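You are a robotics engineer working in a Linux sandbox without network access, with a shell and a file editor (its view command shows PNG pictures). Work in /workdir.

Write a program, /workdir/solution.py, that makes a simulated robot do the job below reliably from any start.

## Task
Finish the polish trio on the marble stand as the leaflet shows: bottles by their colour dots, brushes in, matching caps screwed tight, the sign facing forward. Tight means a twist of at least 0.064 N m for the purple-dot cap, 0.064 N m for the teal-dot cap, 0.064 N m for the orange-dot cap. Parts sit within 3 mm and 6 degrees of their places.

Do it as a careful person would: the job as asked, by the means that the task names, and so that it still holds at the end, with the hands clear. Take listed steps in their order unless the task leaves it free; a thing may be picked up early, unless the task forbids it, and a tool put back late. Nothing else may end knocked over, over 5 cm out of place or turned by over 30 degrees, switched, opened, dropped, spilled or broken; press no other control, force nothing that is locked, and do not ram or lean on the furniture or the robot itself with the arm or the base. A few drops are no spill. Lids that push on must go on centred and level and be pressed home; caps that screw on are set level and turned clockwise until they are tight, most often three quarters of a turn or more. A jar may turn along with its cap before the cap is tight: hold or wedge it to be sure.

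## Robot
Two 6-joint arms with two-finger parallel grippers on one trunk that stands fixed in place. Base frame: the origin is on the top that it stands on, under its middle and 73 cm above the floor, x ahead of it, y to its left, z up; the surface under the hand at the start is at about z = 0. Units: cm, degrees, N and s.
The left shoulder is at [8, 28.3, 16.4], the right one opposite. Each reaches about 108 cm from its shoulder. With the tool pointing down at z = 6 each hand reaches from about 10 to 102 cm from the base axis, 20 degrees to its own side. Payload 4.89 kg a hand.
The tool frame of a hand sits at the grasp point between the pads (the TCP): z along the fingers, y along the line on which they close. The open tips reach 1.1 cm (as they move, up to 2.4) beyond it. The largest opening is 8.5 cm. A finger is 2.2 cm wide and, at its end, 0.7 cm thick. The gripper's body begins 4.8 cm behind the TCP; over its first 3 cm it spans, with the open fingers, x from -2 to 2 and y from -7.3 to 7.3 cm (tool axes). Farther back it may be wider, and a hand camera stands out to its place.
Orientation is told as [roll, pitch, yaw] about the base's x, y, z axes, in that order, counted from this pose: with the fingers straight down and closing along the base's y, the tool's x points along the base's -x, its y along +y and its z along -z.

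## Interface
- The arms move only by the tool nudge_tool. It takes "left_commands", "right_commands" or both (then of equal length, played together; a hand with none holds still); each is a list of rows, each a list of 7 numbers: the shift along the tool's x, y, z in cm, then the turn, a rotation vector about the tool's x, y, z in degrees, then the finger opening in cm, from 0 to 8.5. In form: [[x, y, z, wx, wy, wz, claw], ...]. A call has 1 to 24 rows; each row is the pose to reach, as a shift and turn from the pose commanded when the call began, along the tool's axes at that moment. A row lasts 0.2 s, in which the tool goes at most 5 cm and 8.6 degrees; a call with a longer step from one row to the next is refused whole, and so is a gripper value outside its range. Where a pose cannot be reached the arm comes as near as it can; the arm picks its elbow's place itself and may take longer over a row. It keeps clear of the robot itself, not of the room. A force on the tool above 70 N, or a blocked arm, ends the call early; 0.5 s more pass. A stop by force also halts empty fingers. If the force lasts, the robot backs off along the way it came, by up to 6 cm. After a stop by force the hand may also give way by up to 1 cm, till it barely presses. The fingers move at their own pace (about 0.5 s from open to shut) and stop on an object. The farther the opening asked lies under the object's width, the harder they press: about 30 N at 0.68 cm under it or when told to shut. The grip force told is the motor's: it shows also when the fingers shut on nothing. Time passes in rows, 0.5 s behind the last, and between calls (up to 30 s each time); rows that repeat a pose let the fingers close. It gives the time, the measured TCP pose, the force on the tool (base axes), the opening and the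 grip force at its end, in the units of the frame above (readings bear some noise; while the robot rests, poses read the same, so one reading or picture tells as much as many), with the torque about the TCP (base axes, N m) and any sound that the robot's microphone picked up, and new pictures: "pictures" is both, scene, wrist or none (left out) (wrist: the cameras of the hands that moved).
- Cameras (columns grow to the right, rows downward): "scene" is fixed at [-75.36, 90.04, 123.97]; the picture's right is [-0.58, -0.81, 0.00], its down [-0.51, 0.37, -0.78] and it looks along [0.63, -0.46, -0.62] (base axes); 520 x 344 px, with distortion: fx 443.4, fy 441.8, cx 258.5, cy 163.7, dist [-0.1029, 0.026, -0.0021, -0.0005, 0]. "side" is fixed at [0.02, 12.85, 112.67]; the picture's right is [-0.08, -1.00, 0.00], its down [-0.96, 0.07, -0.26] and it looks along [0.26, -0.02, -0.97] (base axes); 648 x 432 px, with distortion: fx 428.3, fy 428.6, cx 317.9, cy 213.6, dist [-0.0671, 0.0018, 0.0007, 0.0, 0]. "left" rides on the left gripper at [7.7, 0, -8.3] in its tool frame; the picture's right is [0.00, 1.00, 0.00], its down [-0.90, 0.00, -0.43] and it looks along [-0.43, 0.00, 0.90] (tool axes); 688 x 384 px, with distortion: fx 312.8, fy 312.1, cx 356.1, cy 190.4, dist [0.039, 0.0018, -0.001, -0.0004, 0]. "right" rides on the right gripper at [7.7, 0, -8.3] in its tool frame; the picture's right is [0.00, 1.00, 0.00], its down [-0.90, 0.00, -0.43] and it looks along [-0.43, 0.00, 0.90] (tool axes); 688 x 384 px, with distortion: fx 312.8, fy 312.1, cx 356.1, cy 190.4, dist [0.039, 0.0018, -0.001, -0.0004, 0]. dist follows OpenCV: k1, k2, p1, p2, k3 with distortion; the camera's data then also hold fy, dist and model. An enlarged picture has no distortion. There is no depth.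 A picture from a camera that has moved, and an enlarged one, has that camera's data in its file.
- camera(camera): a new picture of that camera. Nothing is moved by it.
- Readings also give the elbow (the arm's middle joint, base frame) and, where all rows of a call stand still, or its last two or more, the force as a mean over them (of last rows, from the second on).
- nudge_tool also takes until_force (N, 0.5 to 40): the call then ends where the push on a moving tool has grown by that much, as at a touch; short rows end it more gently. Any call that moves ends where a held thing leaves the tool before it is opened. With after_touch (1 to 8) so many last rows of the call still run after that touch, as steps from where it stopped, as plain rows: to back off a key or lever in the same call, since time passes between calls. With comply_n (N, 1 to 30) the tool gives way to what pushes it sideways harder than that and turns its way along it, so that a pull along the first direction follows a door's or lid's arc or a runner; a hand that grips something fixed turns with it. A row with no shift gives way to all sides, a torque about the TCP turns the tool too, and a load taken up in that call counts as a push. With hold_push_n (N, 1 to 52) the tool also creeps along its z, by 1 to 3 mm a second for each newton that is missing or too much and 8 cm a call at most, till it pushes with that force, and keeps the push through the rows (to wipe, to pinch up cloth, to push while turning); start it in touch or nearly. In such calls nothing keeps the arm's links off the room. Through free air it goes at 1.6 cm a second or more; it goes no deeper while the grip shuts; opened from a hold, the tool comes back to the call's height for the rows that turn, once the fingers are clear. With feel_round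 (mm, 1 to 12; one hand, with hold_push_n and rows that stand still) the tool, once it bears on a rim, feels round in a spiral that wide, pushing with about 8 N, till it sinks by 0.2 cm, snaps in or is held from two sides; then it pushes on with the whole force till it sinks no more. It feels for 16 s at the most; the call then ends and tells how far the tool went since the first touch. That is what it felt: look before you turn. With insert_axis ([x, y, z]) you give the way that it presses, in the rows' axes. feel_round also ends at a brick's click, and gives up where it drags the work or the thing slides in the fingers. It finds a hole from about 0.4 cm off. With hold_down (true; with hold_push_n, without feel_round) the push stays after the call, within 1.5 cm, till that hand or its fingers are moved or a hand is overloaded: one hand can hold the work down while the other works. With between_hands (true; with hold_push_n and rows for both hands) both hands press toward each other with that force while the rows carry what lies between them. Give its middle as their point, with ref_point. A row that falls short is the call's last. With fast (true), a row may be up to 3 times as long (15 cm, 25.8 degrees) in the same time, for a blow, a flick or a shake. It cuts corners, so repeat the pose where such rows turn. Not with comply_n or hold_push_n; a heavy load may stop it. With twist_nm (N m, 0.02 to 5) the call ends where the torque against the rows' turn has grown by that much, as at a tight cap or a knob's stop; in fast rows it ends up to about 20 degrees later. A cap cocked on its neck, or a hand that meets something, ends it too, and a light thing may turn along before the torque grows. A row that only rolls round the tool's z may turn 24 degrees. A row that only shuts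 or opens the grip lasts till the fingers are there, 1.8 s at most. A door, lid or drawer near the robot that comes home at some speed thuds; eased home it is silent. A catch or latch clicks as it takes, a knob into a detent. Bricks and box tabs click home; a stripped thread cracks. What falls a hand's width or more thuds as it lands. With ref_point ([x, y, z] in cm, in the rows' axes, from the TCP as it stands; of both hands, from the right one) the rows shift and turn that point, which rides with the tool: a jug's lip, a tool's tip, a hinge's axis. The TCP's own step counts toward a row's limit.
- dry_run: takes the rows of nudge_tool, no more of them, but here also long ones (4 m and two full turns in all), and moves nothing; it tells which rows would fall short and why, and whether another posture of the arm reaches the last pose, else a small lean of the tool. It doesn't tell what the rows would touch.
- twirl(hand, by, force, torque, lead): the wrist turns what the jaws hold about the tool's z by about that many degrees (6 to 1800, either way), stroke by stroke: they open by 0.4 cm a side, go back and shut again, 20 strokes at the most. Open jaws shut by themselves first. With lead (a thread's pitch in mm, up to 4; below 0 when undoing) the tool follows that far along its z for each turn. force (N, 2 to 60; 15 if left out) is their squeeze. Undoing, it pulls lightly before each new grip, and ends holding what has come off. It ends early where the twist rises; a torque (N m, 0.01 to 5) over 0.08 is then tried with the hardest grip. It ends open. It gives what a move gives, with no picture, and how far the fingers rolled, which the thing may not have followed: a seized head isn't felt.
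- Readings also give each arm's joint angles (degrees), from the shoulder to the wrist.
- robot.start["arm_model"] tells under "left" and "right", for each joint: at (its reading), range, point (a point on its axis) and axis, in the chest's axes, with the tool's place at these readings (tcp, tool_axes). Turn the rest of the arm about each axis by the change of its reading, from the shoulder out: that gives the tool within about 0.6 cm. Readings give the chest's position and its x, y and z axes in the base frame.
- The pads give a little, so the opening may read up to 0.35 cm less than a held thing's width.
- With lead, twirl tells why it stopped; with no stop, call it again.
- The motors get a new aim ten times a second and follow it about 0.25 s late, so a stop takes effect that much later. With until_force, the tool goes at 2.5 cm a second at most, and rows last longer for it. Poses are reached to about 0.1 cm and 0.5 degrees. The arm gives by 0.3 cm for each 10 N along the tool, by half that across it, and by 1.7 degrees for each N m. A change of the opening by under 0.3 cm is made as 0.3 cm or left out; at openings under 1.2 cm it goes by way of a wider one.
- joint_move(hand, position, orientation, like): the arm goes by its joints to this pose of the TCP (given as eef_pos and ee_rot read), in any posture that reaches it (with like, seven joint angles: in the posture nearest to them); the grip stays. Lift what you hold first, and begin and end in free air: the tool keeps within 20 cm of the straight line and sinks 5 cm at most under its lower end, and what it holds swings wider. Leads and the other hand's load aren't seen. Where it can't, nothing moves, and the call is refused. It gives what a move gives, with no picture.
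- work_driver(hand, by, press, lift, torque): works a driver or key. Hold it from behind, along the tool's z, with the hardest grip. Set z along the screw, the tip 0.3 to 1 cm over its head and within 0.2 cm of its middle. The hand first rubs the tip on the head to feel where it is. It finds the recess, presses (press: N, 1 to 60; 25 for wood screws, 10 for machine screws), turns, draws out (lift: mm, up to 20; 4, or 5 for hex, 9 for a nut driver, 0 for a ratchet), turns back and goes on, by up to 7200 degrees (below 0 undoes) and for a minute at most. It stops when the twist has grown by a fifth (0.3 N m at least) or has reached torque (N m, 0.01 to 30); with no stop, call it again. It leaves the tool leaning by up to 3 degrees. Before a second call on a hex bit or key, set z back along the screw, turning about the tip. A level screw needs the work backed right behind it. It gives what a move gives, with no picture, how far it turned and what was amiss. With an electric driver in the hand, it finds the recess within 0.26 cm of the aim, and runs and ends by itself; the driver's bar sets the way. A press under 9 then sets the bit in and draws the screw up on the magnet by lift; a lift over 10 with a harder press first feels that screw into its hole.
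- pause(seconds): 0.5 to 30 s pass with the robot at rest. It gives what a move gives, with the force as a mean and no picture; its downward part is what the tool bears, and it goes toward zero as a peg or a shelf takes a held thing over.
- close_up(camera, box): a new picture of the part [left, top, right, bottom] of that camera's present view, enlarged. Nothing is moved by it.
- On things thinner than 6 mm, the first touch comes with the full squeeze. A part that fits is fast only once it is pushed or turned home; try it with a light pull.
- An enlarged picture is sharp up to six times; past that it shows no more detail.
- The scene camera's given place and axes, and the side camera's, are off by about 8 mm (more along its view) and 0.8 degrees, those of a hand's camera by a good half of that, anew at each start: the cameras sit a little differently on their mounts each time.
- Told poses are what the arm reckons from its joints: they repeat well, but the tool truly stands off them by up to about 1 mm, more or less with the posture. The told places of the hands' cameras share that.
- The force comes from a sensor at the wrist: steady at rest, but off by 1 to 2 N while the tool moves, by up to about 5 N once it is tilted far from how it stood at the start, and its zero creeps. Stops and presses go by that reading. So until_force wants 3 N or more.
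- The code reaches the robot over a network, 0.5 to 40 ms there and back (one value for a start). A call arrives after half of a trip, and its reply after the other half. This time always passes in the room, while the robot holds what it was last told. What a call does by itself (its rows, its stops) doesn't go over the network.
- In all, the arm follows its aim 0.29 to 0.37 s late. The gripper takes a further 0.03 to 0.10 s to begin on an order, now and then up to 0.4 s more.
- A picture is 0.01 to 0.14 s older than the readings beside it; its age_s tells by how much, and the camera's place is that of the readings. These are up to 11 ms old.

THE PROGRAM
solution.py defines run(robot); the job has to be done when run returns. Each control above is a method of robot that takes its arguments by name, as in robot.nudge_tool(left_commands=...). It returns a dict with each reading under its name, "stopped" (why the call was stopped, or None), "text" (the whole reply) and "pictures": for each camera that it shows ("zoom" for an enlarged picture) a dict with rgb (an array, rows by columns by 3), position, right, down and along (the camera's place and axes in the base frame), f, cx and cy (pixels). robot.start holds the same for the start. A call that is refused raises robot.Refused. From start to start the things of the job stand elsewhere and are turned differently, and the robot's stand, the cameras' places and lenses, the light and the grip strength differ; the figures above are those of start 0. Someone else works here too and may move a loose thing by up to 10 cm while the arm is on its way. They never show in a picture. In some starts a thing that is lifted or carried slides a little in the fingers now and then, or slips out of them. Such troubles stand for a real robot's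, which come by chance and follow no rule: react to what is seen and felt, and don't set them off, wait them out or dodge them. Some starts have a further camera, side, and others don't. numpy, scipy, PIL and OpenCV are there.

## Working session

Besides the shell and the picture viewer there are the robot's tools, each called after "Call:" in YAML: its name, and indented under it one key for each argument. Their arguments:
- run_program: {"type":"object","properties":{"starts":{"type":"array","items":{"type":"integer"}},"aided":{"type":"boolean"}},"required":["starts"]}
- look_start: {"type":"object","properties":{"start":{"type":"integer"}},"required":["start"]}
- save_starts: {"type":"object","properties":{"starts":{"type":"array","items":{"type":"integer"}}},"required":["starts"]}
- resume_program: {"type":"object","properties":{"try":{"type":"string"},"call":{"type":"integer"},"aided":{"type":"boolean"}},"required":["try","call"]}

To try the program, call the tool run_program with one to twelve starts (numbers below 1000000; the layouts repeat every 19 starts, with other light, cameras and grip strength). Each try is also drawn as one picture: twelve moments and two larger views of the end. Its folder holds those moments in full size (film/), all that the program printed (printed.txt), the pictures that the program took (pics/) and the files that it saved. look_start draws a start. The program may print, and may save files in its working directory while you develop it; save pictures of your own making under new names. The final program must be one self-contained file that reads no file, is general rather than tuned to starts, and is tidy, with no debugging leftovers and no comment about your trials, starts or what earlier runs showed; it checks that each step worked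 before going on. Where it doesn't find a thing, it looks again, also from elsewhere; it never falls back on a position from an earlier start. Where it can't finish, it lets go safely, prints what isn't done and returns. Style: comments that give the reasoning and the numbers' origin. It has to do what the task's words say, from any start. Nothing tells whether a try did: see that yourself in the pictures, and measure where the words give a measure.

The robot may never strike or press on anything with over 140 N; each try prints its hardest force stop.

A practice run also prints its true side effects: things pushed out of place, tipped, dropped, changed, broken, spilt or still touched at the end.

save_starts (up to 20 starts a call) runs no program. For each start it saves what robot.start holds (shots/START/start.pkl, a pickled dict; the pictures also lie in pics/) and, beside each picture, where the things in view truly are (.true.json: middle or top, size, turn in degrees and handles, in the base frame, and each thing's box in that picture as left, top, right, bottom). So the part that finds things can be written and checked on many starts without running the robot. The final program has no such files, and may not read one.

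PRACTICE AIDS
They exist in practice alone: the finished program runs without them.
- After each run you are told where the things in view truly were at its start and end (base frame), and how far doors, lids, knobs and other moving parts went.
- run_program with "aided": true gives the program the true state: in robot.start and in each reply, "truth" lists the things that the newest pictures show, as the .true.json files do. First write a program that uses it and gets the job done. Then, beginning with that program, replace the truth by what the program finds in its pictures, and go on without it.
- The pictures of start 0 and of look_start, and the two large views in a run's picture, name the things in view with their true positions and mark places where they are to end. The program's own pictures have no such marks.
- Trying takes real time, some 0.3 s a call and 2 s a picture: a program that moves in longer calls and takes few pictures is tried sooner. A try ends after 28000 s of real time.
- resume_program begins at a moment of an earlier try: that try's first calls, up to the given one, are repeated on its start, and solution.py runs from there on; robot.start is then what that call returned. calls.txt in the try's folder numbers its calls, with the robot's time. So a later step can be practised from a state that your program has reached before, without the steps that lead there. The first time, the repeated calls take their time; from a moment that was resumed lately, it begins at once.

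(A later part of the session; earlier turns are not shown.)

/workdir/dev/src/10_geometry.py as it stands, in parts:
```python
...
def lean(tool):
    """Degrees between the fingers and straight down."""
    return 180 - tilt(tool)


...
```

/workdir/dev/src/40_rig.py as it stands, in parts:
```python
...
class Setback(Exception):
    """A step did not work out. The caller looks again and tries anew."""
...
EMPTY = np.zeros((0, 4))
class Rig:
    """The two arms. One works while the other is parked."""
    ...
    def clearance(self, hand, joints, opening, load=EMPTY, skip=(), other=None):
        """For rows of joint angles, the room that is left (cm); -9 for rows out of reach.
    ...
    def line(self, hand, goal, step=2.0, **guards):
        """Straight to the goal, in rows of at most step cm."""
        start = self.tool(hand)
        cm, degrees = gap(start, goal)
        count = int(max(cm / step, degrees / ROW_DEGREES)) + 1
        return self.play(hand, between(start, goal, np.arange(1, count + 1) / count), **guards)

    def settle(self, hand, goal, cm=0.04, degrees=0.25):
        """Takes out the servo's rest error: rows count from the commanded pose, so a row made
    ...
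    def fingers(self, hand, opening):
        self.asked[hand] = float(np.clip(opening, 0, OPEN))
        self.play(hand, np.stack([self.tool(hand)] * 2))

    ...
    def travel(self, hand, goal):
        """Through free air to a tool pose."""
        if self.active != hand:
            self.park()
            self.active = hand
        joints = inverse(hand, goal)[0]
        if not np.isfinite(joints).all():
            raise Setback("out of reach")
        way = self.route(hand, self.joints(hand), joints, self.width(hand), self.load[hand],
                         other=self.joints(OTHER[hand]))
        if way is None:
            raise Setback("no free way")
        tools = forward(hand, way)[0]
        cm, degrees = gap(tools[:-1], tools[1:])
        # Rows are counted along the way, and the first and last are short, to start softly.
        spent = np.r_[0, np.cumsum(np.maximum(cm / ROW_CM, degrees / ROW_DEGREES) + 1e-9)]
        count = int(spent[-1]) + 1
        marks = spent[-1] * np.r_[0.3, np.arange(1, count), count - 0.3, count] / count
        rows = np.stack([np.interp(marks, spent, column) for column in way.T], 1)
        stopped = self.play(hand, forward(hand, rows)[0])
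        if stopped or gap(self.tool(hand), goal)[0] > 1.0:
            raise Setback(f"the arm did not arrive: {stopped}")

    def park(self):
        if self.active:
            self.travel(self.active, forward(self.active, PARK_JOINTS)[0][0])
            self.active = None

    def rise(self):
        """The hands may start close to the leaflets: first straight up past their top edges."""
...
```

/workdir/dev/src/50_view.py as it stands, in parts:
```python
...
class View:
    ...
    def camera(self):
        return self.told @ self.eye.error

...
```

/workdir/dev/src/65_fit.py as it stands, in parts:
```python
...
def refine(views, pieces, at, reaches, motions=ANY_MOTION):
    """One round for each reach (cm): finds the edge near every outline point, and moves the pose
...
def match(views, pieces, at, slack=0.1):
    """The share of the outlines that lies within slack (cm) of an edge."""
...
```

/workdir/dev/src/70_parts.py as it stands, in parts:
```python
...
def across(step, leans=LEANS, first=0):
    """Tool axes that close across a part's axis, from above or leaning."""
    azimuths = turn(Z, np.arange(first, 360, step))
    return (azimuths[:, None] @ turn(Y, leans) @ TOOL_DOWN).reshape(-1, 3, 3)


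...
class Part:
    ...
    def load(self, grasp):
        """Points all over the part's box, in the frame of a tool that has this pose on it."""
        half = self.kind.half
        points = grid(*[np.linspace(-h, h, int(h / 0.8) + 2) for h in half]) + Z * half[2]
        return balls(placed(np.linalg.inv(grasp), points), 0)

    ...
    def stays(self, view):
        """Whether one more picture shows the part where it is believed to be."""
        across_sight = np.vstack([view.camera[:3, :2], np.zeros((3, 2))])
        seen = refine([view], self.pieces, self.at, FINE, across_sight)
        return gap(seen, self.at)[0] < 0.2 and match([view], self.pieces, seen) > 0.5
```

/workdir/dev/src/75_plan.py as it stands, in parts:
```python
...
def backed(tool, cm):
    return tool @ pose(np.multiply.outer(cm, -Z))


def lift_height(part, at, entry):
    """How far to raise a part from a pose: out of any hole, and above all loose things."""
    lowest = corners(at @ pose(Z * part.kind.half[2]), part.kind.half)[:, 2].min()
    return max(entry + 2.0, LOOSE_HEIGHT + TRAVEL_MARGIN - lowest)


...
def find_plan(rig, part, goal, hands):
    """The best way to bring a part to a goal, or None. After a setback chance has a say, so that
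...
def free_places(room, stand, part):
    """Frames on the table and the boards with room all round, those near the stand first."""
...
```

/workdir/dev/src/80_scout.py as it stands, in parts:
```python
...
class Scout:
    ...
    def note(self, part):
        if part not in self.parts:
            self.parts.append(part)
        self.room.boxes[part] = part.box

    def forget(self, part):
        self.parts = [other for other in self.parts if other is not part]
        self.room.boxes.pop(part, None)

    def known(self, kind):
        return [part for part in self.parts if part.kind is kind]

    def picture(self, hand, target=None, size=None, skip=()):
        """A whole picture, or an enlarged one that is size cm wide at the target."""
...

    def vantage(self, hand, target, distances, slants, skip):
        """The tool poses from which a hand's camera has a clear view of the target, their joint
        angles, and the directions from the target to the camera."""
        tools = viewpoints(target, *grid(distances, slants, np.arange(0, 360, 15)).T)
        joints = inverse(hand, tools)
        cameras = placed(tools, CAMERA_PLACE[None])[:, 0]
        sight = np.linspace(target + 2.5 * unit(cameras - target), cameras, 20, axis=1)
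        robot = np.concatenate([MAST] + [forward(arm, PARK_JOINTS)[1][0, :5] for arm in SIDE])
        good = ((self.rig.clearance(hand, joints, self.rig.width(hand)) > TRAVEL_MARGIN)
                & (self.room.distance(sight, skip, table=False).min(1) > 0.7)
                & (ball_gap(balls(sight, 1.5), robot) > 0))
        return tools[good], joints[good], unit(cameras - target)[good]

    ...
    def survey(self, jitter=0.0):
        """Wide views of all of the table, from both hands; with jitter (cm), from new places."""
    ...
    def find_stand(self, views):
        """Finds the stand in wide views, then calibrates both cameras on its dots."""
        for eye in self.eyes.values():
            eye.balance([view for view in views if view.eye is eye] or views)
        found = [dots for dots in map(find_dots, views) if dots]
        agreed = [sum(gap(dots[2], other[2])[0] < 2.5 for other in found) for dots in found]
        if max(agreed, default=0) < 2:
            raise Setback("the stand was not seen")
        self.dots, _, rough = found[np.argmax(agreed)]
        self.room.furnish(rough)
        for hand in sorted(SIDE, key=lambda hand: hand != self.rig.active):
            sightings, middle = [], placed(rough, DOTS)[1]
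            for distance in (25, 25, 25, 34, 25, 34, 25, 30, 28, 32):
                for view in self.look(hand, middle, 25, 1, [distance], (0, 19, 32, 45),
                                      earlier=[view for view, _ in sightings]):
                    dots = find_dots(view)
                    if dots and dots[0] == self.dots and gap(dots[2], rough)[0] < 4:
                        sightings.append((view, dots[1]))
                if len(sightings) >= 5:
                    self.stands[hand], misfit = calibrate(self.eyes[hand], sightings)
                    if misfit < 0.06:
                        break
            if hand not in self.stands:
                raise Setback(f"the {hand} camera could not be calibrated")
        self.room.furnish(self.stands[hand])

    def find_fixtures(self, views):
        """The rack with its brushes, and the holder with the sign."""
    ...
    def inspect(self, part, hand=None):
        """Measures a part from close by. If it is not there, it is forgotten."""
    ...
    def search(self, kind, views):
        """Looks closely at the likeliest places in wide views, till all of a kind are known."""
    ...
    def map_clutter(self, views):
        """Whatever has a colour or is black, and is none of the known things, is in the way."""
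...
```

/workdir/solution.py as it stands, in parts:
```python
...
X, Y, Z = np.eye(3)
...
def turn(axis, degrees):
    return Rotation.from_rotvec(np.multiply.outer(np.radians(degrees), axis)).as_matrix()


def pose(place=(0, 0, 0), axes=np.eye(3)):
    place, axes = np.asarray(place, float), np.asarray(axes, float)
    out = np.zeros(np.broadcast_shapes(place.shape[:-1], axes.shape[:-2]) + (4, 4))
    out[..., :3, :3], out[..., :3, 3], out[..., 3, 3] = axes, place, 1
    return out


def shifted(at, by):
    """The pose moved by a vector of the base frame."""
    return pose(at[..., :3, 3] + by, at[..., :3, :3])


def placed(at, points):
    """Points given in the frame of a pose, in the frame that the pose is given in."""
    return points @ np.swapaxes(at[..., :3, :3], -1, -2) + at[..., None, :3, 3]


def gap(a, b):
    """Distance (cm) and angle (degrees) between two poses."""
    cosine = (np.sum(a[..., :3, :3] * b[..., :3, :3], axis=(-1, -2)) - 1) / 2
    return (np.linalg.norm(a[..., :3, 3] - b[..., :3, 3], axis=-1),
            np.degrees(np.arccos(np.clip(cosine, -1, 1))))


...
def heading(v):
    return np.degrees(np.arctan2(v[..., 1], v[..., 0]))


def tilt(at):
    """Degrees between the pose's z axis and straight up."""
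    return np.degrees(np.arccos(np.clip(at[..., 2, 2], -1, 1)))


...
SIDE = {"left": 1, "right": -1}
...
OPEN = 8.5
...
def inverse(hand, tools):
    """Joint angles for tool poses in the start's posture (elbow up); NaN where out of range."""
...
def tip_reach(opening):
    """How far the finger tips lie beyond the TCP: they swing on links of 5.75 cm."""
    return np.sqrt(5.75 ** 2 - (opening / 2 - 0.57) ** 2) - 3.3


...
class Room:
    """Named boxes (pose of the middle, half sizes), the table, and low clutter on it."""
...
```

View /workdir/runs/003_start0/pics/004_zoom.png

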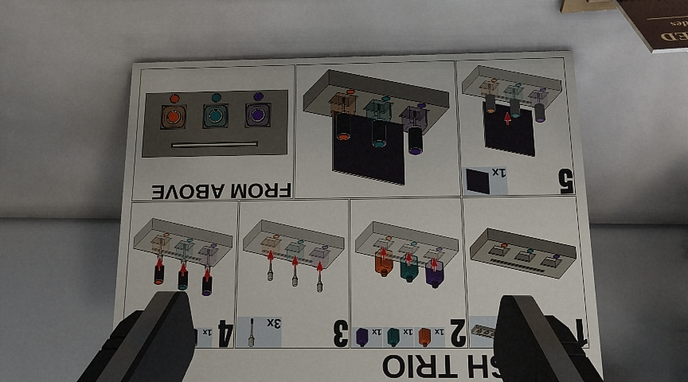

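```bash
cd /workdir/dev && cat > src/85_handler.py <<'EOF'
# ---------------------------------------------------------------------------------------------
# Handling: taking a part, putting it down, screwing a cap on.
# ---------------------------------------------------------------------------------------------
TOUCH = 5.0  # N: the force reading wanders by 1 to 2 N while the tool moves
# Rows in cm. A stop comes 0.35 s late and the arm gives 0.03 cm per N, so creeping ends a touch
# at about 11 N and the guarded pace at about 23 N.
CREEP, GUARDED = 0.1, 0.3
SQUEEZE = 0.7  # cm under the width: the full 30 N
TWIST = 0.12  # N m: about twice what is asked
PITCH = 2.0  # mm, of the caps' thread


class Handler:
    def __init__(self, scout):
        self.scout, self.rig = scout, scout.rig

    def let_go(self, hand, opening):
        self.rig.fingers(hand, opening)
        self.rig.load[hand] = EMPTY
        self.rig.line(hand, backed(self.rig.tool(hand), RETREAT), 1.0)

    def clasp(self, hand, tool, width, opening):
        """From APPROACH cm behind a tool pose: goes in and shuts the fingers on something of
        that width. Otherwise it comes out again."""
        rig = self.rig
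        try:
            if rig.line(hand, tool, GUARDED, until_force=TOUCH):
                raise Setback("the fingers met something")
            rig.settle(hand, tool)
            rig.fingers(hand, width - SQUEEZE)
            if not -0.35 < rig.width(hand) - width < 0.2:  # the pads give by up to 0.35 cm
                raise Setback(f"the fingers shut to {rig.width(hand)} cm, not {width} cm")
        except Setback:
            rig.fingers(hand, max(opening, rig.width(hand)))
            rig.line(hand, backed(tool, APPROACH), 1.0)
            raise

    def pick(self, part, plan):
        rig, hand, tool = self.rig, plan.hand, part.at @ plan.grasp
        rig.take_turn(hand)
        rig.fingers(hand, plan.opening)
        rig.travel(hand, backed(tool, APPROACH))
        if not part.stays(self.scout.close_view(hand, part)):
            raise Setback("it is no longer where it was")
        self.clasp(hand, tool, plan.width, plan.opening)
        self.scout.forget(part)
        rig.load[hand] = part.load(plan.grasp)
        stopped = rig.line(hand, shifted(tool, Z * lift_height(part, part.at, part.kind.entry)),
                           0.5, until_force=4 * TOUCH)
        if stopped:
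            raise Setback(f"lifting ended early: {stopped}")

    def lower(self, part, plan):
        """Carries the part over its target and down till it rests. Returns how far above the
        target that is."""
        rig, hand, tool = self.rig, plan.hand, plan.target @ plan.grasp
        rig.travel(hand, shifted(tool, Z * lift_height(part, plan.target, plan.goal.entry)))
        above = shifted(tool, Z * (plan.goal.entry + 0.8))
        if not rig.line(hand, above, GUARDED, until_force=TOUCH):
            rig.settle(hand, above)
            rig.line(hand, shifted(tool, -0.5 * Z), CREEP, until_force=TOUCH)
        return rig.tool(hand)[2, 3] - tool[2, 3]

    def screw(self, hand):
        """Turns the cap in the fingers till the twist rises. Returns whether it did."""
        for _ in range(3):
            self.rig.state = self.rig.robot.twirl(hand=hand, by=720, force=20, torque=TWIST,
                                                  lead=PITCH)
            if self.rig.state["stopped"]:
                break
        return "torque asked" in (self.rig.state["stopped"] or "")

    def put(self, part, plan):
        short = self.lower(part, plan)
        if short > 0.4:
            raise Setback(f"it came to rest {short:.1f} cm too high")
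        part.at = plan.target
        if part.kind is CAP and plan.goal.name == "seat":
            part.tight = self.screw(plan.hand)
        self.scout.note(part)
        self.let_go(plan.hand, plan.width + 2 * RELEASE_GAP)

    def move(self, part, plan):
        origin = part.at
        try:
            self.pick(part, plan)
            self.put(part, plan)
        except Setback:
            if len(self.rig.load[plan.hand]):
                self.give_up(part, plan._replace(target=origin))
            raise

    def give_up(self, part, plan):
        rig, hand = self.rig, plan.hand
        if rig.width(hand) > plan.width - 0.35:
            rig.line(hand, shifted(rig.tool(hand), 6 * Z), 0.5)
            self.lower(part, plan)
            part.at = plan.target
            self.scout.note(part)
        self.let_go(hand, plan.width + 2 * RELEASE_GAP)

    def square(self, hand, seat):
        """Screwing turns a bottle by 5 to 8 degrees in its pocket. Flat pads that shut on its
        front and back turn it straight again, cap and all."""
        rig, width = self.rig, BOTTLE.grips[0].width
        tools = seat @ pose(Z * (2.4 + tip_reach(width)), across(180, [0], 90))
        tool = tools[rig.clearance(hand, inverse(hand, backed(tools, APPROACH)), OPEN).argmax()]
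        rig.take_turn(hand)
        rig.fingers(hand, width + 1.6)
        rig.travel(hand, backed(tool, APPROACH))
        self.clasp(hand, tool, width, width + 1.6)
        self.let_go(hand, width + 1.6)


EOF
cat > src/90_job.py <<'EOF'
# ---------------------------------------------------------------------------------------------
# The job. Pockets are numbered -1, 0, 1 from the robot's right to its left.
# ---------------------------------------------------------------------------------------------
STEPS = [(BOTTLE, (0, -1, 1)), (BRUSH, (0, -1, 1)), (CAP, (0, -1, 1)), (SIGN, (0,))]  # the leaflet's
PATIENCE = 8  # setbacks in one step


class Job:
    def __init__(self, robot):
        self.room = Room()
        self.rig = Rig(robot, self.room)
        self.scout = Scout(self.rig)
        self.handler = Handler(self.scout)
        self.seated = {}  # (name of the kind, pocket): part

    def seat(self, kind, pocket, hand):
        return self.scout.stands[hand] @ pose(kind.seat + Y * DOT_PITCH * pocket)

    def explore(self):
        for attempt in range(3):
            try:
                views = self.scout.survey(jitter=3.0 * attempt)
                if len(self.scout.stands) < 2:
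                    self.scout.find_stand(views)
                self.scout.find_fixtures(views)
                break
            except Setback as why:
                print("Looking again:", why)
        else:
            raise Setback("the stand or the boards were not found")
        for kind in (BOTTLE, CAP):
            self.scout.search(kind, views)
        self.scout.map_clutter(views)

    def goals(self, part, pocket):
        kind, upright = part.kind, pose()[None]
        seats = {hand: self.seat(kind, pocket, hand)[None] for hand in SIDE}
        goals = [Goal("seat", seats, np.arange(0, 360, kind.step), upright, kind.entry,
                      kind.seat_lean)]
        if kind in (BOTTLE, CAP):
            places = dict.fromkeys(SIDE, free_places(self.room, seats["left"][0], part))
            lying = (pose(Z * kind.half[0], turn(Y, 90) @ turn(Z, np.arange(0, 360, kind.step)))
                     @ pose(-Z * kind.half[2]))
            goals += [Goal(name, places, np.arange(0, 360, 30), attitudes, 0, MAX_LEAN)
                      for name, attitudes in (("stand up", upright), ("lay down", lying))]
        return goals

    def choose(self, kind, pockets):
        """The next move of a step: a part, its pocket and a plan. Whatever can go straight to
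        its seat goes first, which also makes room for the others."""
        loose = [part for part in self.scout.known(kind) if part not in self.seated.values()]
        loose.sort(key=lambda part: part.setbacks)
        for rank, part, pocket in itertools.product(range(3), loose, pockets):
            unread = kind is CAP and part.colour is None
            if part.colour in (None, self.scout.dots[pocket + 1]) and not (unread and rank == 0):
                for goal in self.goals(part, pocket)[rank:rank + 1]:
                    plan = find_plan(self.rig, part, goal, SIDE)
                    if plan:
                        return part, pocket, plan
        return None

    def sits(self, part, pocket):
        seat = self.seat(part.kind, pocket, part.hand)
        if part.kind is CAP:
            seat[2, 3] = CAP_TIGHT_Z
        cm, degrees = gap(part.at, seat @ pose(axes=turn(Z, np.arange(0, 360, part.kind.step))))
        return cm[0] < 0.3 and (tilt(part.at) if part.kind.step == ROUND else degrees.min()) < 6

    def advance(self, kind, pockets):
        chosen = self.choose(kind, pockets)
        if not chosen:
            views = self.scout.survey(jitter=2.0)
            self.scout.search(kind, views)
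            raise Setback(f"no {kind.name} could be reached")
        part, pocket, plan = chosen
        try:
            if part.hand != plan.hand:
                if not self.scout.inspect(part, plan.hand):
                    raise Setback("it is no longer where it was")
                plan = find_plan(self.rig, part, plan.goal, [plan.hand])
                if not plan:
                    raise Setback("no grasp")
            self.handler.move(part, plan)
            if not self.scout.inspect(part, plan.hand):
                raise Setback("it is not where it was put")
            if plan.goal.name == "seat":
                if not self.sits(part, pocket):
                    raise Setback("it does not sit in its place")
                self.seated[kind.name, pocket] = part
                if kind is CAP:
                    self.handler.square(plan.hand, self.seat(BOTTLE, pocket, plan.hand))
        except Setback as why:
            part.setbacks += 1
            part.hand = None
            raise Setback(f"{part}: {why}")

    def finish(self, kind, pockets):
        setbacks = 0
        for _ in range(4 * len(pockets) + PATIENCE):
            empty = [pocket for pocket in pockets if (kind.name, pocket) not in self.seated]
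            if not empty:
                return
            try:
                self.advance(kind, empty)
            except Setback as why:
                print("Trying again:", why)
                setbacks += 1
                if setbacks > PATIENCE:
                    break
        raise Setback(f"not every {kind.name} could be put in")


def run(robot):
    job = Job(robot)
    try:
        job.rig.rise()
        job.explore()
        for kind, pockets in STEPS:
            job.finish(kind, pockets)
        job.rig.park()
        print("The polish trio is finished.")
    except Setback as why:
        print("Not done:", why)
EOF
python3 - <<'EOF'
import re
p='/workdir/dev/src/40_rig.py'; s=open(p).read()
s=s.replace('''        """Through free air to a tool pose."""
        if self.active != hand:
            self.park()
            self.active = hand
''','''        """Through free air to a tool pose."""
        self.take_turn(hand)
''').replace('''    def park(self):
''','''    def take_turn(self, hand):
        if self.active != hand:
            self.park()
            self.active = hand

    def park(self):
''')
open(p,'w').write(s)
p='/workdir/dev/src/80_scout.py'; s=open(p).read()
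s=s.replace('''    def vantage(self''','''    def close_view(self, hand, part):
        return self.picture(hand, part.middle, 27 if part.kind is SIGN else 15, [part])

    def vantage(self''')
open(p,'w').write(s)
EOF
cat > debug.py <<'EOF'


# ======================= DEV ONLY =======================
import pickle as _pk, time as _tm, traceback as _tb
np.set_printoptions(precision=2, suppress=True, linewidth=200)
class _Proxy:
    def __init__(self, robot):
        self._r = robot; self.start = robot.start; self.Refused = robot.Refused
        self.truth = {}; self.n = 0; self.t = 0; self.last_truth = []; self.LOG = []
    def __getattr__(self, name):
        f = getattr(self._r, name)
        def call(**kw):
            r = f(**kw); self.n += 1
            self.t = r.get('time_s', self.t)
            if r.get('truth') is not None and r.get('pictures'): self.last_truth = r['truth']
            if r.get('stopped') and 'changed by as much' not in r['stopped']: print(f'   [{self.n}] {name} stopped: {r["stopped"]}')
            if name == 'twirl' or 'feel_round' in kw:
                print(f'   [{self.n}] {name}:', ' | '.join(l for l in r['text'].split('\n') if not any(k in l for k in ('joint', 'elbow', 'chest', 'eef', 'ee_rot', 'force:', 'torque:', 'truth')))[:600])
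            for l in r['text'].split('\n'):
                if 'sound' in l.lower() or 'microphone' in l.lower(): print(f'   [{self.n}] SOUND', l[:200])
            return r
        return call
_P = None
_NAMES = {'bottle': 'polish bottle', 'cap': 'dot cap', 'brush': 'brush', 'sign': 'header sign'}
def _true(kind, near):
    c = [t for t in _P.last_truth if _NAMES[kind.name] in t['name'] and 'rack' not in t['name']]
    if not c: return None
    return min(c, key=lambda t: np.linalg.norm(np.array(t['centre']) - near))
def _ts(t, mid):
    return '' if t is None else f"TRUE {t['name']} d={np.array(t['centre']) - mid} yaw {t['yaw']} tilt {t.get('tilt')}"
def _wrap(cls, name, after=None, before=None):
    f = getattr(cls, name)
    def g(self, *a, **k):
        if before: before(self, *a, **k)
        t0 = _tm.process_time()
        r = f(self, *a, **k)
        if after: after(self, r, _tm.process_time() - t0, *a, **k)
        return r
    setattr(cls, name, g)
def _say(*a): print(f'[{_P.n} {_P.t:.0f}s]', *a)
def _pack(v):
    return dict(png=cv2.imencode('.png', v.rgb)[1], open=cv2.imencode('.png', v.open)[1], told=v.told, focal=v.focal, centre=v.centre, boxes=v.boxes, error=v.eye.error, white=v.eye.white)
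_lastfit = {}
def _fit_before(self, views, floor): _lastfit['guess'] = self.at
def _fit_after(self, r, dt, views, floor):
    t = _true(self.kind, self.middle)
    _say(f'   fit {self} n={len(views)} q={r:.2f} mid={self.middle} tilt={tilt(self.at):.0f} yaw={heading(self.at[:3,0]):.1f} {dt:.1f}s', _ts(t, self.middle))
    _P.LOG.append(dict(tag='fit', n=_P.n, kind=self.kind.name, colour=self.colour, guess=_lastfit['guess'], floor=floor, at=self.at, q=r, true=t, views=[_pack(v) for v in views]))
_wrap(Part, 'fit', _fit_after, _fit_before)
def _stays_after(self, r, dt, view):
    seen = refine([view], self.pieces, self.at, FINE, np.vstack([view.camera[:3, :2], np.zeros((3, 2))]))
    _say(f'   stays {r} off={gap(seen, self.at)[0]:.2f} q={match([view], self.pieces, seen):.2f}', _ts(_true(self.kind, self.middle), self.middle))
    _P.LOG.append(dict(tag='stays', n=_P.n, kind=self.kind.name, colour=self.colour, at=self.at, r=r, views=[_pack(view)]))
_wrap(Part, 'stays', _stays_after)
_wrap(Scout, 'find_stand', lambda s, r, dt, v: _say('stand', s.dots, {h: (s.stands[h][:3, 3], round(heading(s.stands[h][:3, 0]), 2)) for h in s.stands}))
_wrap(Scout, 'survey', lambda s, r, dt, **k: (_say('survey', len(r)), _P.LOG.append(dict(tag='survey', n=_P.n, views=[_pack(v) for v in r]))))
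_wrap(Scout, 'search', lambda s, r, dt, kind, v: _say('searched', kind.name, [str(p) for p in s.known(kind)]))
_wrap(Scout, 'map_clutter', lambda s, r, dt, v: _P.LOG.append(dict(tag='room', n=_P.n, clutter=s.room.clutter.astype('f2'), boxes={str(k) + ('' if isinstance(k, str) else str(id(k))): b for k, b in s.room.boxes.items()})))
_wrap(Job, 'choose', lambda s, r, dt, *a: _say(f'choose {dt:.1f}s', r and (str(r[0]), r[1], r[2].goal.name, r[2].hand)))
def _move_before(s, part, plan):
    _say(f'MOVE {part} -> {plan.goal.name} {plan.hand} score={plan.score:.2f} lean {lean(part.at @ plan.grasp):.0f}/{lean(plan.target @ plan.grasp):.0f} open {plan.opening:.1f} grasp {plan.grasp[:3,3]} target {plan.target[:3,3]}')
    _lastfit['held'] = (part, plan)
_wrap(Handler, 'move', None, _move_before)
def _inhand(rig, what):
    if 'held' not in _lastfit: return
    part, plan = _lastfit['held']; h = plan.hand
    tool = rig.tool(h); at = tool @ np.linalg.inv(plan.grasp); mid = placed(at, Z[None] * part.kind.half)[0]
    r = _P.camera(camera=h); t = _true(part.kind, mid)
    d = None if t is None else (np.array(t['centre']) - mid) @ tool[:3, :3]
    _say(f'   inhand {what} w={rig.width(h)} f={rig.state[h + "_grasp_force"]} dtool={d} tilt exp {tilt(at):.0f}', _ts(t, mid))
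    P = dict(r['pictures'][h]); P['png'] = cv2.imencode('.png', P.pop('rgb'))[1]
    _P.LOG.append(dict(tag='inhand', n=_P.n, what=what, kind=part.kind.name, colour=part.colour, hand=h, tool=tool, grasp=plan.grasp, true=t, pic=P, width=rig.width(h), error=_J.scout.eyes[h].error, white=_J.scout.eyes[h].white))
if 'STUDY' in globals():
    _wrap(Handler, 'clasp', lambda s, r, dt, *a: _inhand(s.rig, 'grip'))
    _wrap(Handler, 'pick', lambda s, r, dt, *a: _inhand(s.rig, 'lifted'))
    _wrap(Rig, 'travel', lambda s, r, dt, h, g: len(s.load[h]) and _inhand(s, 'hover'))
    _wrap(Handler, 'lower', lambda s, r, dt, *a: (_inhand(s.rig, 'down'), _lastfit.pop('held', 0)))
_wrap(Handler, 'lower', lambda s, r, dt, part, plan: _say(f'   lowered short={r:.2f} force={s.rig.state[plan.hand + "_force"]}'))
_J = None
def _keep(s, r, dt, robot):
    global _J
    _J = s
_wrap(Job, '__init__', _keep)
_run = run
def run(robot):
    global _P
    _P = _Proxy(robot)
    try: _run(_P)
    except Exception: print(_tb.format_exc())
    finally:
        _say('END cpu', round(_tm.process_time()))
        _pk.dump(_P.LOG, open('log.pkl', 'wb'))
EOF
cat > build.sh <<'EOF'
#!/bin/bash
# build.sh [debug|study]
cd /workdir/dev
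cat src/*.py > ../solution.py
[ "$1" = study ] && echo "STUDY = 1" >> ../solution.py
[ -n "$1" ] && cat debug.py >> ../solution.py
python3 -c "exec(open('/workdir/solution.py').read())" && wc -l ../solution.py
EOF
chmod +x build.sh; ./build.sh study; df -h /workdir | tail -1
```

```text
1630 ../solution.py
/dev/vda        252G  2.2G   80G   3% /
```

Call:
run_program:
  starts: [0,5]
  aided: true

```text
start 0: the program ran to its end; ended at 95 s after 56 calls; force stops 0; side effects: none; picture: runs/012_start0/film.png
truly, at the start (base frame, cm): open polish bottle middle [37.3, 9.6, 3.1], turned -32.0 degrees; open polish bottle middle [31.5, 22.3, 3.3], turned 110.0 degrees; open polish bottle middle [15.3, 12.0, 2.7], turned -84.0 degrees; header sign middle [41.1, 18.4, 6.4], turned -85.0 degrees; purple-dot cap middle [28.2, -16.2, 1.0], turned 113.0 degrees; teal-dot cap middle [26.1, -26.3, 2.5], turned -87.0 degrees; orange-dot cap middle [26.4, -39.9, 1.0], turned -130.0 degrees; leaflet middle [58.6, -7.1, 13.3], turned -88.0 degrees; leaflet middle [58.4, 56.5, 13.3], turned -90.0 degrees; marble bottle stand middle [31.0, -5.0, 1.4], turned -90.0 degrees; swatch stick middle [39.9, 34.8, 1.8], turned -89.0 degrees; brush rack middle [32.9, -25.9, 2.9], turned -87.0 degrees; swatch stick middle [36.3, 34.8, 1.8], turned -90.0 degrees; knurled knob middle [38.5, 47.5, 0.7], turned -90.0 degrees; spacer collar middle [41.0, 56.5, 0.5], turned -90.0 degrees; bottle board middle [34.1, 17.9, 1.3], turned -85.0 degrees
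truly, at the end (base frame, cm): open polish bottle middle [37.3, 9.6, 3.1], turned -32.0 degrees; polish brush middle [37.6, -21.4, 4.4], turned -87.0 degrees; open polish bottle middle [31.5, 22.3, 3.3], turned 110.0 degrees; polish brush middle [37.9, -25.6, 4.4], turned -87.0 degrees; open polish bottle middle [15.3, 12.0, 2.7], turned -84.0 degrees; header sign middle [41.1, 18.4, 6.4], turned -85.0 degrees; purple-dot cap middle [28.2, -16.2, 1.0], turned 113.0 degrees; teal-dot cap middle [26.1, -26.3, 2.5], turned -87.0 degrees; orange-dot cap middle [26.4, -39.9, 1.0], turned -130.0 degrees; bottle board middle [34.1, 17.9, 1.3], turned -85.0 degrees; marble bottle stand middle [31.0, -5.0, 1.4], turned -90.0 degrees; swatch stick middle [25.8, 34.8, 1.8], turned -90.0 degrees; swatch stick middle [22.1, 34.8, 1.8], turned -91.0 degrees; swatch stick middle [29.4, 34.8, 1.8], turned -89.0 degrees; swatch stick middle [32.6, 34.8, 1.8], turned -91.0 degrees; swatch stick middle [36.3, 34.8, 1.8], turned -90.0 degrees
[21 37s] survey 8
Looking again: the right camera could not be calibrated
[39 67s] survey 8
Looking again: the left camera could not be calibrated
[56 94s] survey 8
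Looking again: the right camera could not be calibrated
Not done: the stand or the boards were not found
[56 94s] END cpu 4

start 5: the program ran to its end; ended at 94 s after 56 calls; force stops 0; side effects: none; picture: runs/012_start5/film.png
truly, at the start (base frame, cm): open polish bottle middle [28.7, 16.6, 3.3], turned -74.0 degrees; polish brush middle [29.8, -15.9, 4.4], turned -96.0 degrees; open polish bottle middle [23.5, 25.1, 3.3], turned 114.0 degrees; polish brush middle [29.4, -20.1, 4.4], turned -96.0 degrees; open polish bottle middle [22.2, 14.6, 3.3], turned 159.0 degrees; polish brush middle [28.9, -24.3, 4.4], turned -96.0 degrees; header sign middle [35.1, 21.6, 6.4], turned -82.0 degrees; purple-dot cap middle [22.4, -14.8, 2.5], turned -96.0 degrees; teal-dot cap middle [16.7, -16.6, 1.6], turned -126.0 degrees; orange-dot cap middle [25.4, -25.2, 1.6], turned -180.0 degrees; leaflet middle [58.4, 61.5, 13.3], turned -90.0 degrees; knurled knob middle [38.5, 52.5, 0.7], turned -90.0 degrees; leaflet middle [56.9, -10.5, 13.3], turned -92.0 degrees; swatch stick middle [39.9, 39.8, 1.8], turned -89.0 degrees; swatch stick middle [36.3, 39.8, 1.8], turned -90.0 degrees; spacer collar middle [41.0, 61.5, 0.5], turned -90.0 degrees
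truly, at the end (base frame, cm): open polish bottle middle [28.7, 16.6, 3.3], turned -74.0 degrees; polish brush middle [29.8, -15.9, 4.4], turned -96.0 degrees; open polish bottle middle [23.5, 25.1, 3.3], turned 114.0 degrees; polish brush middle [29.4, -20.1, 4.4], turned -96.0 degrees; open polish bottle middle [22.2, 14.6, 3.3], turned 159.0 degrees; polish brush middle [28.9, -24.3, 4.4], turned -96.0 degrees; header sign middle [35.1, 21.6, 6.4], turned -82.0 degrees; purple-dot cap middle [22.4, -14.8, 2.5], turned -96.0 degrees; teal-dot cap middle [16.7, -16.6, 1.6], turned -126.0 degrees; orange-dot cap middle [25.4, -25.2, 1.6], turned -180.0 degrees; bottle board middle [28.1, 20.6, 1.3], turned -82.0 degrees; marble bottle stand middle [31.0, 0.0, 1.4], turned -90.0 degrees; swatch stick middle [25.8, 39.8, 1.8], turned -90.0 degrees; swatch stick middle [22.1, 39.8, 1.8], turned -91.0 degrees; swatch stick middle [29.4, 39.8, 1.8], turned -89.0 degrees; swatch stick middle [32.6, 39.8, 1.8], turned -91.0 degrees
[21 37s] survey 8
Looking again: the right camera could not be calibrated
[39 67s] survey 8
Looking again: the left camera could not be calibrated
[56 94s] survey 8
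Looking again: the right camera could not be calibrated
Not done: the stand or the boards were not found
[56 94s] END cpu 4
```

```bash
cd /workdir/dev && python3 - <<'EOF'
p='/workdir/dev/src/80_scout.py'; s=open(p).read()
s=s.replace('''[distance], (0, 19, 32, 45),
''','''[distance], (0, 19, 32, 45), ["unseen"],
''')
open(p,'w').write(s)
EOF
./build.sh study
```

```text
1630 ../solution.py
```

Call:
run_program:
  starts: [5]
  aided: true

```text
start 5: the program ran to its end; ended at 554 s after 293 calls; force stops 0; side effects: none; picture: runs/013_start5/film.png
truly, at the start (base frame, cm): open polish bottle middle [28.7, 16.6, 3.3], turned -74.0 degrees; polish brush middle [29.8, -15.9, 4.4], turned -96.0 degrees; open polish bottle middle [23.5, 25.1, 3.3], turned 114.0 degrees; polish brush middle [29.4, -20.1, 4.4], turned -96.0 degrees; open polish bottle middle [22.2, 14.6, 3.3], turned 159.0 degrees; polish brush middle [28.9, -24.3, 4.4], turned -96.0 degrees; header sign middle [35.1, 21.6, 6.4], turned -82.0 degrees; purple-dot cap middle [22.4, -14.8, 2.5], turned -96.0 degrees; teal-dot cap middle [16.7, -16.6, 1.6], turned -126.0 degrees; orange-dot cap middle [25.4, -25.2, 1.6], turned -180.0 degrees; leaflet middle [58.4, 61.5, 13.3], turned -90.0 degrees; knurled knob middle [38.5, 52.5, 0.7], turned -90.0 degrees; leaflet middle [56.9, -10.5, 13.3], turned -92.0 degrees; swatch stick middle [39.9, 39.8, 1.8], turned -89.0 degrees; swatch stick middle [36.3, 39.8, 1.8], turned -90.0 degrees; spacer collar middle [41.0, 61.5, 0.5], turned -90.0 degrees
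truly, at the end (base frame, cm): open polish bottle middle [30.0, 5.6, 4.1], turned -90.0 degrees; polish brush middle [29.8, -15.9, 4.4], turned -96.0 degrees; open polish bottle middle [23.5, 25.1, 3.3], turned 114.0 degrees; polish brush middle [29.4, -20.1, 4.4], turned -96.0 degrees; open polish bottle middle [22.2, 14.6, 3.3], turned 159.0 degrees; polish brush middle [28.9, -24.3, 4.4], turned -96.0 degrees; header sign middle [35.1, 21.6, 6.4], turned -82.0 degrees; purple-dot cap middle [22.4, -14.8, 2.5], turned -96.0 degrees; teal-dot cap middle [16.7, -16.6, 1.6], turned -126.0 degrees; orange-dot cap middle [25.4, -25.2, 1.6], turned -180.0 degrees; bottle board middle [28.1, 20.6, 1.3], turned -82.0 degrees; marble bottle stand middle [31.0, 0.0, 1.4], turned -90.0 degrees; swatch stick middle [22.1, 39.8, 1.8], turned -91.0 degrees; swatch stick middle [25.8, 39.8, 1.8], turned -90.0 degrees; swatch stick middle [29.4, 39.8, 1.8], turned -89.0 degrees
n 0/0 open 4.9 grasp [-0.   -0.2   4.33] target [30.09  5.61  1.41]
[114 218s]    stays True off=0.03 q=0.93 TRUE open polish bottle d=[-0.06 -0.04  0.1 ] yaw -74.0 tilt 0
[120 228s]    inhand grip w=2.96 f=23.4 dtool=[ 0.11 -0.01 -0.03] tilt exp 0 TRUE open polish bottle d=[-0.1  -0.04  0.03] yaw -74.0 tilt 0
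[122 232s]    inhand lifted w=2.96 f=23.1 dtool=[ 0.14 -0.03  0.04] tilt exp 0 TRUE open polish bottle d=[-0.12 -0.07 -0.04] yaw -74.0 tilt 1
[124 233s]    inhand hover w=2.96 f=23.8 dtool=[ 0.16 -0.04 -0.01] tilt exp 0 TRUE open polish bottle d=[-0.16 -0.05  0.01] yaw -89.0 tilt 1
[130 245s]    inhand down w=2.96 f=23.2 dtool=[ 0.1  -0.03 -0.01] tilt exp 0 TRUE open polish bottle d=[-0.1  -0.03  0.01] yaw -89.0 tilt 1
[130 245s]    lowered short=0.03 force=[0.0, 0.3, 0.4]
[138 255s]    fit purple bottle n=3 q=0.99 mid=[30.03  5.62  4.02] tilt=0 yaw=91.2 0.6s TRUE open polish bottle d=[-0.03 -0.02  0.08] yaw -90.0 tilt 0
[138 255s] choose 4.5s None
[155 289s] survey 8
[155 289s] searched bottle ['teal bottle', 'orange bottle', 'purple bottle']
Trying again: no bottle could be reached
[155 289s] choose 4.6s None
[172 320s] survey 8
[172 320s] searched bottle ['teal bottle', 'orange bottle', 'purple bottle']
Trying again: no bottle could be reached
[172 320s] choose 4.7s None
[189 353s] survey 8
[189 353s] searched bottle ['teal bottle', 'orange bottle', 'purple bottle']
Trying again: no bottle could be reached
[189 353s] choose 4.8s None
[206 386s] survey 8
[206 386s] searched bottle ['teal bottle', 'orange bottle', 'purple bottle']
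Trying again: no bottle could be reached
[206 386s] choose 4.9s None
[223 420s] survey 8
[223 420s] searched bottle ['teal bottle', 'orange bottle', 'purple bottle']
Trying again: no bottle could be reached
[223 420s] choose 5.0s None
[241 454s] survey 8
[241 454s] searched bottle ['teal bottle', 'orange bottle', 'purple bottle']
Trying again: no bottle could be reached
[241 454s] choose 4.9s None
[258 487s] survey 8
[258 487s] searched bottle ['teal bottle', 'orange bottle', 'purple bottle']
Trying again: no bottle could be reached
[258 487s] choose 4.9s None
[275 519s] survey 8
[275 519s] searched bottle ['teal bottle', 'orange bottle', 'purple bottle']
Trying again: no bottle could be reached
[275 519s] choose 5.5s None
[293 554s] survey 8
[293 554s] searched bottle ['teal bottle', 'orange bottle', 'purple bottle']
Trying again: no bottle could be reached
Not done: not every bottle could be put in
[293 554s] END cpu 76
```

```bash
cd /workdir && head -40 runs/013_start5/printed.txt | cut -c1-260
```

```text
[21 37s] survey 8
[42 74s] stand ['orange', 'teal', 'purple'] {'right': (array([31.11,  0.02,  0.03]), np.float64(0.28)), 'left': (array([31.09,  0.01,  0.01]), np.float64(0.02))}
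[48 85s]    fit purple bottle n=3 q=0.52 mid=[32.39 34.67  1.21] tilt=125 yaw=41.5 0.4s TRUE open polish bottle d=[-8.89 -9.57  2.09] yaw 114.0 tilt 0
[50 89s]    fit purple bottle n=4 q=0.56 mid=[33.47 34.99  1.43] tilt=101 yaw=34.1 0.4s TRUE open polish bottle d=[-9.97 -9.89  1.87] yaw 114.0 tilt 0
[52 92s]    fit purple bottle n=5 q=0.55 mid=[33.5  35.28  1.53] tilt=103 yaw=-75.0 0.6s TRUE open polish bottle d=[-10.   -10.18   1.77] yaw 114.0 tilt 0
[58 102s]    fit purple bottle n=3 q=0.97 mid=[28.76 16.64  3.2 ] tilt=0 yaw=-74.9 0.5s TRUE open polish bottle d=[-0.06 -0.04  0.1 ] yaw -74.0 tilt 0
[65 120s]    fit teal bottle n=3 q=0.67 mid=[22.94 35.05  1.63] tilt=76 yaw=121.5 0.4s TRUE open polish bottle d=[ 0.56 -9.95  1.67] yaw 114.0 tilt 0
[67 123s]    fit teal bottle n=4 q=0.68 mid=[22.89 35.24  1.52] tilt=68 yaw=-93.7 0.6s TRUE open polish bottle d=[  0.61 -10.14   1.78] yaw 114.0 tilt 0
[69 129s]    fit teal bottle n=5 q=0.65 mid=[22.92 35.1   1.65] tilt=76 yaw=-89.1 0.7s TRUE open polish bottle d=[  0.58 -10.     1.65] yaw 114.0 tilt 0
[75 138s]    fit orange bottle n=3 q=0.70 mid=[30.03 35.66  1.05] tilt=102 yaw=14.5 0.7s TRUE open polish bottle d=[ -6.53 -10.56   2.25] yaw 114.0 tilt 0
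[77 141s]    fit orange bottle n=4 q=0.63 mid=[30.06 34.79  1.53] tilt=80 yaw=6.7 0.6s TRUE open polish bottle d=[-6.56 -9.69  1.77] yaw 114.0 tilt 0
[79 146s]    fit orange bottle n=5 q=0.63 mid=[28.97 35.37  1.41] tilt=83 yaw=-82.6 0.8s TRUE open polish bottle d=[ -5.47 -10.27   1.89] yaw 114.0 tilt 0
[79 146s] searched bottle ['purple bottle', 'teal bottle', 'orange bottle']
[88 172s]    fit orange cap n=3 q=0.92 mid=[ 25.47 -25.18   1.58] tilt=90 yaw=0.9 0.5s TRUE orange-dot cap d=[-0.07 -0.02  0.02] yaw -180.0 tilt 90
[94 181s]    fit cap n=3 q=1.00 mid=[ 16.75 -16.61   1.58] tilt=90 yaw=54.3 0.5s TRUE teal-dot cap d=[-0.05  0.01  0.02] yaw -126.0 tilt 90
[96 184s]    fit cap n=4 q=1.00 mid=[ 16.75 -16.6    1.57] tilt=90 yaw=54.4 0.4s TRUE teal-dot cap d=[-0.05  0.    0.03] yaw -126.0 tilt 90
[99 191s]    fit teal cap n=5 q=0.97 mid=[ 16.75 -16.6    1.57] tilt=90 yaw=54.3 0.6s TRUE teal-dot cap d=[-0.05 -0.    0.03] yaw -126.0 tilt 90
[105 202s]    fit cap n=3 q=0.10 mid=[22.25 14.61 -0.84] tilt=115 yaw=-116.4 0.6s TRUE purple-dot cap d=[  0.15 -29.41   3.34] yaw -96.0 tilt 0
[111 212s]    fit purple cap n=3 q=0.84 mid=[ 22.49 -14.8    2.45] tilt=0 yaw=0.0 0.7s TRUE purple-dot cap d=[-0.09  0.    0.05] yaw -96.0 tilt 0
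[111 212s] searched cap ['orange cap', 'teal cap', 'purple cap']
[111 212s] choose 1.1s ('purple bottle', 1, 'seat', 'left')
[111 212s] MOVE purple bottle -> seat left score=4.46 lean 0/0 open 4.9 grasp [-0.   -0.2   4.33] target [30.09  5.61  1.41]
[114 218s]    stays True off=0.03 q=0.93 TRUE open polish bottle d=[-0.06 -0.04  0.1 ] yaw -74.0 tilt 0
[120 228s]    inhand grip w=2.96 f=23.4 dtool=[ 0.11 -0.01 -0.03] tilt exp 0 TRUE open polish bottle d=[-0.1  -0.04  0.03] yaw -74.0 tilt 0
[122 232s]    inhand lifted w=2.96 f=23.1 dtool=[ 0.14 -0.03  0.04] tilt exp 0 TRUE open polish bottle d=[-0.12 -0.07 -0.04] yaw -74.0 tilt 1
[124 233s]    inhand hover w=2.96 f=23.8 dtool=[ 0.16 -0.04 -0.01] tilt exp 0 TRUE open polish bottle d=[-0.16 -0.05  0.01] yaw -89.0 tilt 1
[130 245s]    inhand down w=2.96 f=23.2 dtool=[ 0.1  -0.03 -0.01] tilt exp 0 TRUE open polish bottle d=[-0.1  -0.03  0.01] yaw -89.0 tilt 1
[130 245s]    lowered short=0.03 force=[0.0, 0.3, 0.4]
[138 255s]    fit purple bottle n=3 q=0.99 mid=[30.03  5.62  4.02] tilt=0 yaw=91.2 0.6s TRUE open polish bottle d=[-0.03 -0.02  0.08] yaw -90.0 tilt 0
[138 255s] choose 4.5s None
[155 289s] survey 8
[155 289s] searched bottle ['teal bottle', 'orange bottle', 'purple bottle']
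Trying again: no bottle could be reached
[155 289s] choose 4.6s None
[172 320s] survey 8
[172 320s] searched bottle ['teal bottle', 'orange bottle', 'purple bottle']
Trying again: no bottle could be reached
[172 320s] choose 4.7s None
[189 353s] survey 8
[189 353s] searched bottle ['teal bottle', 'orange bottle', 'purple bottle']
```

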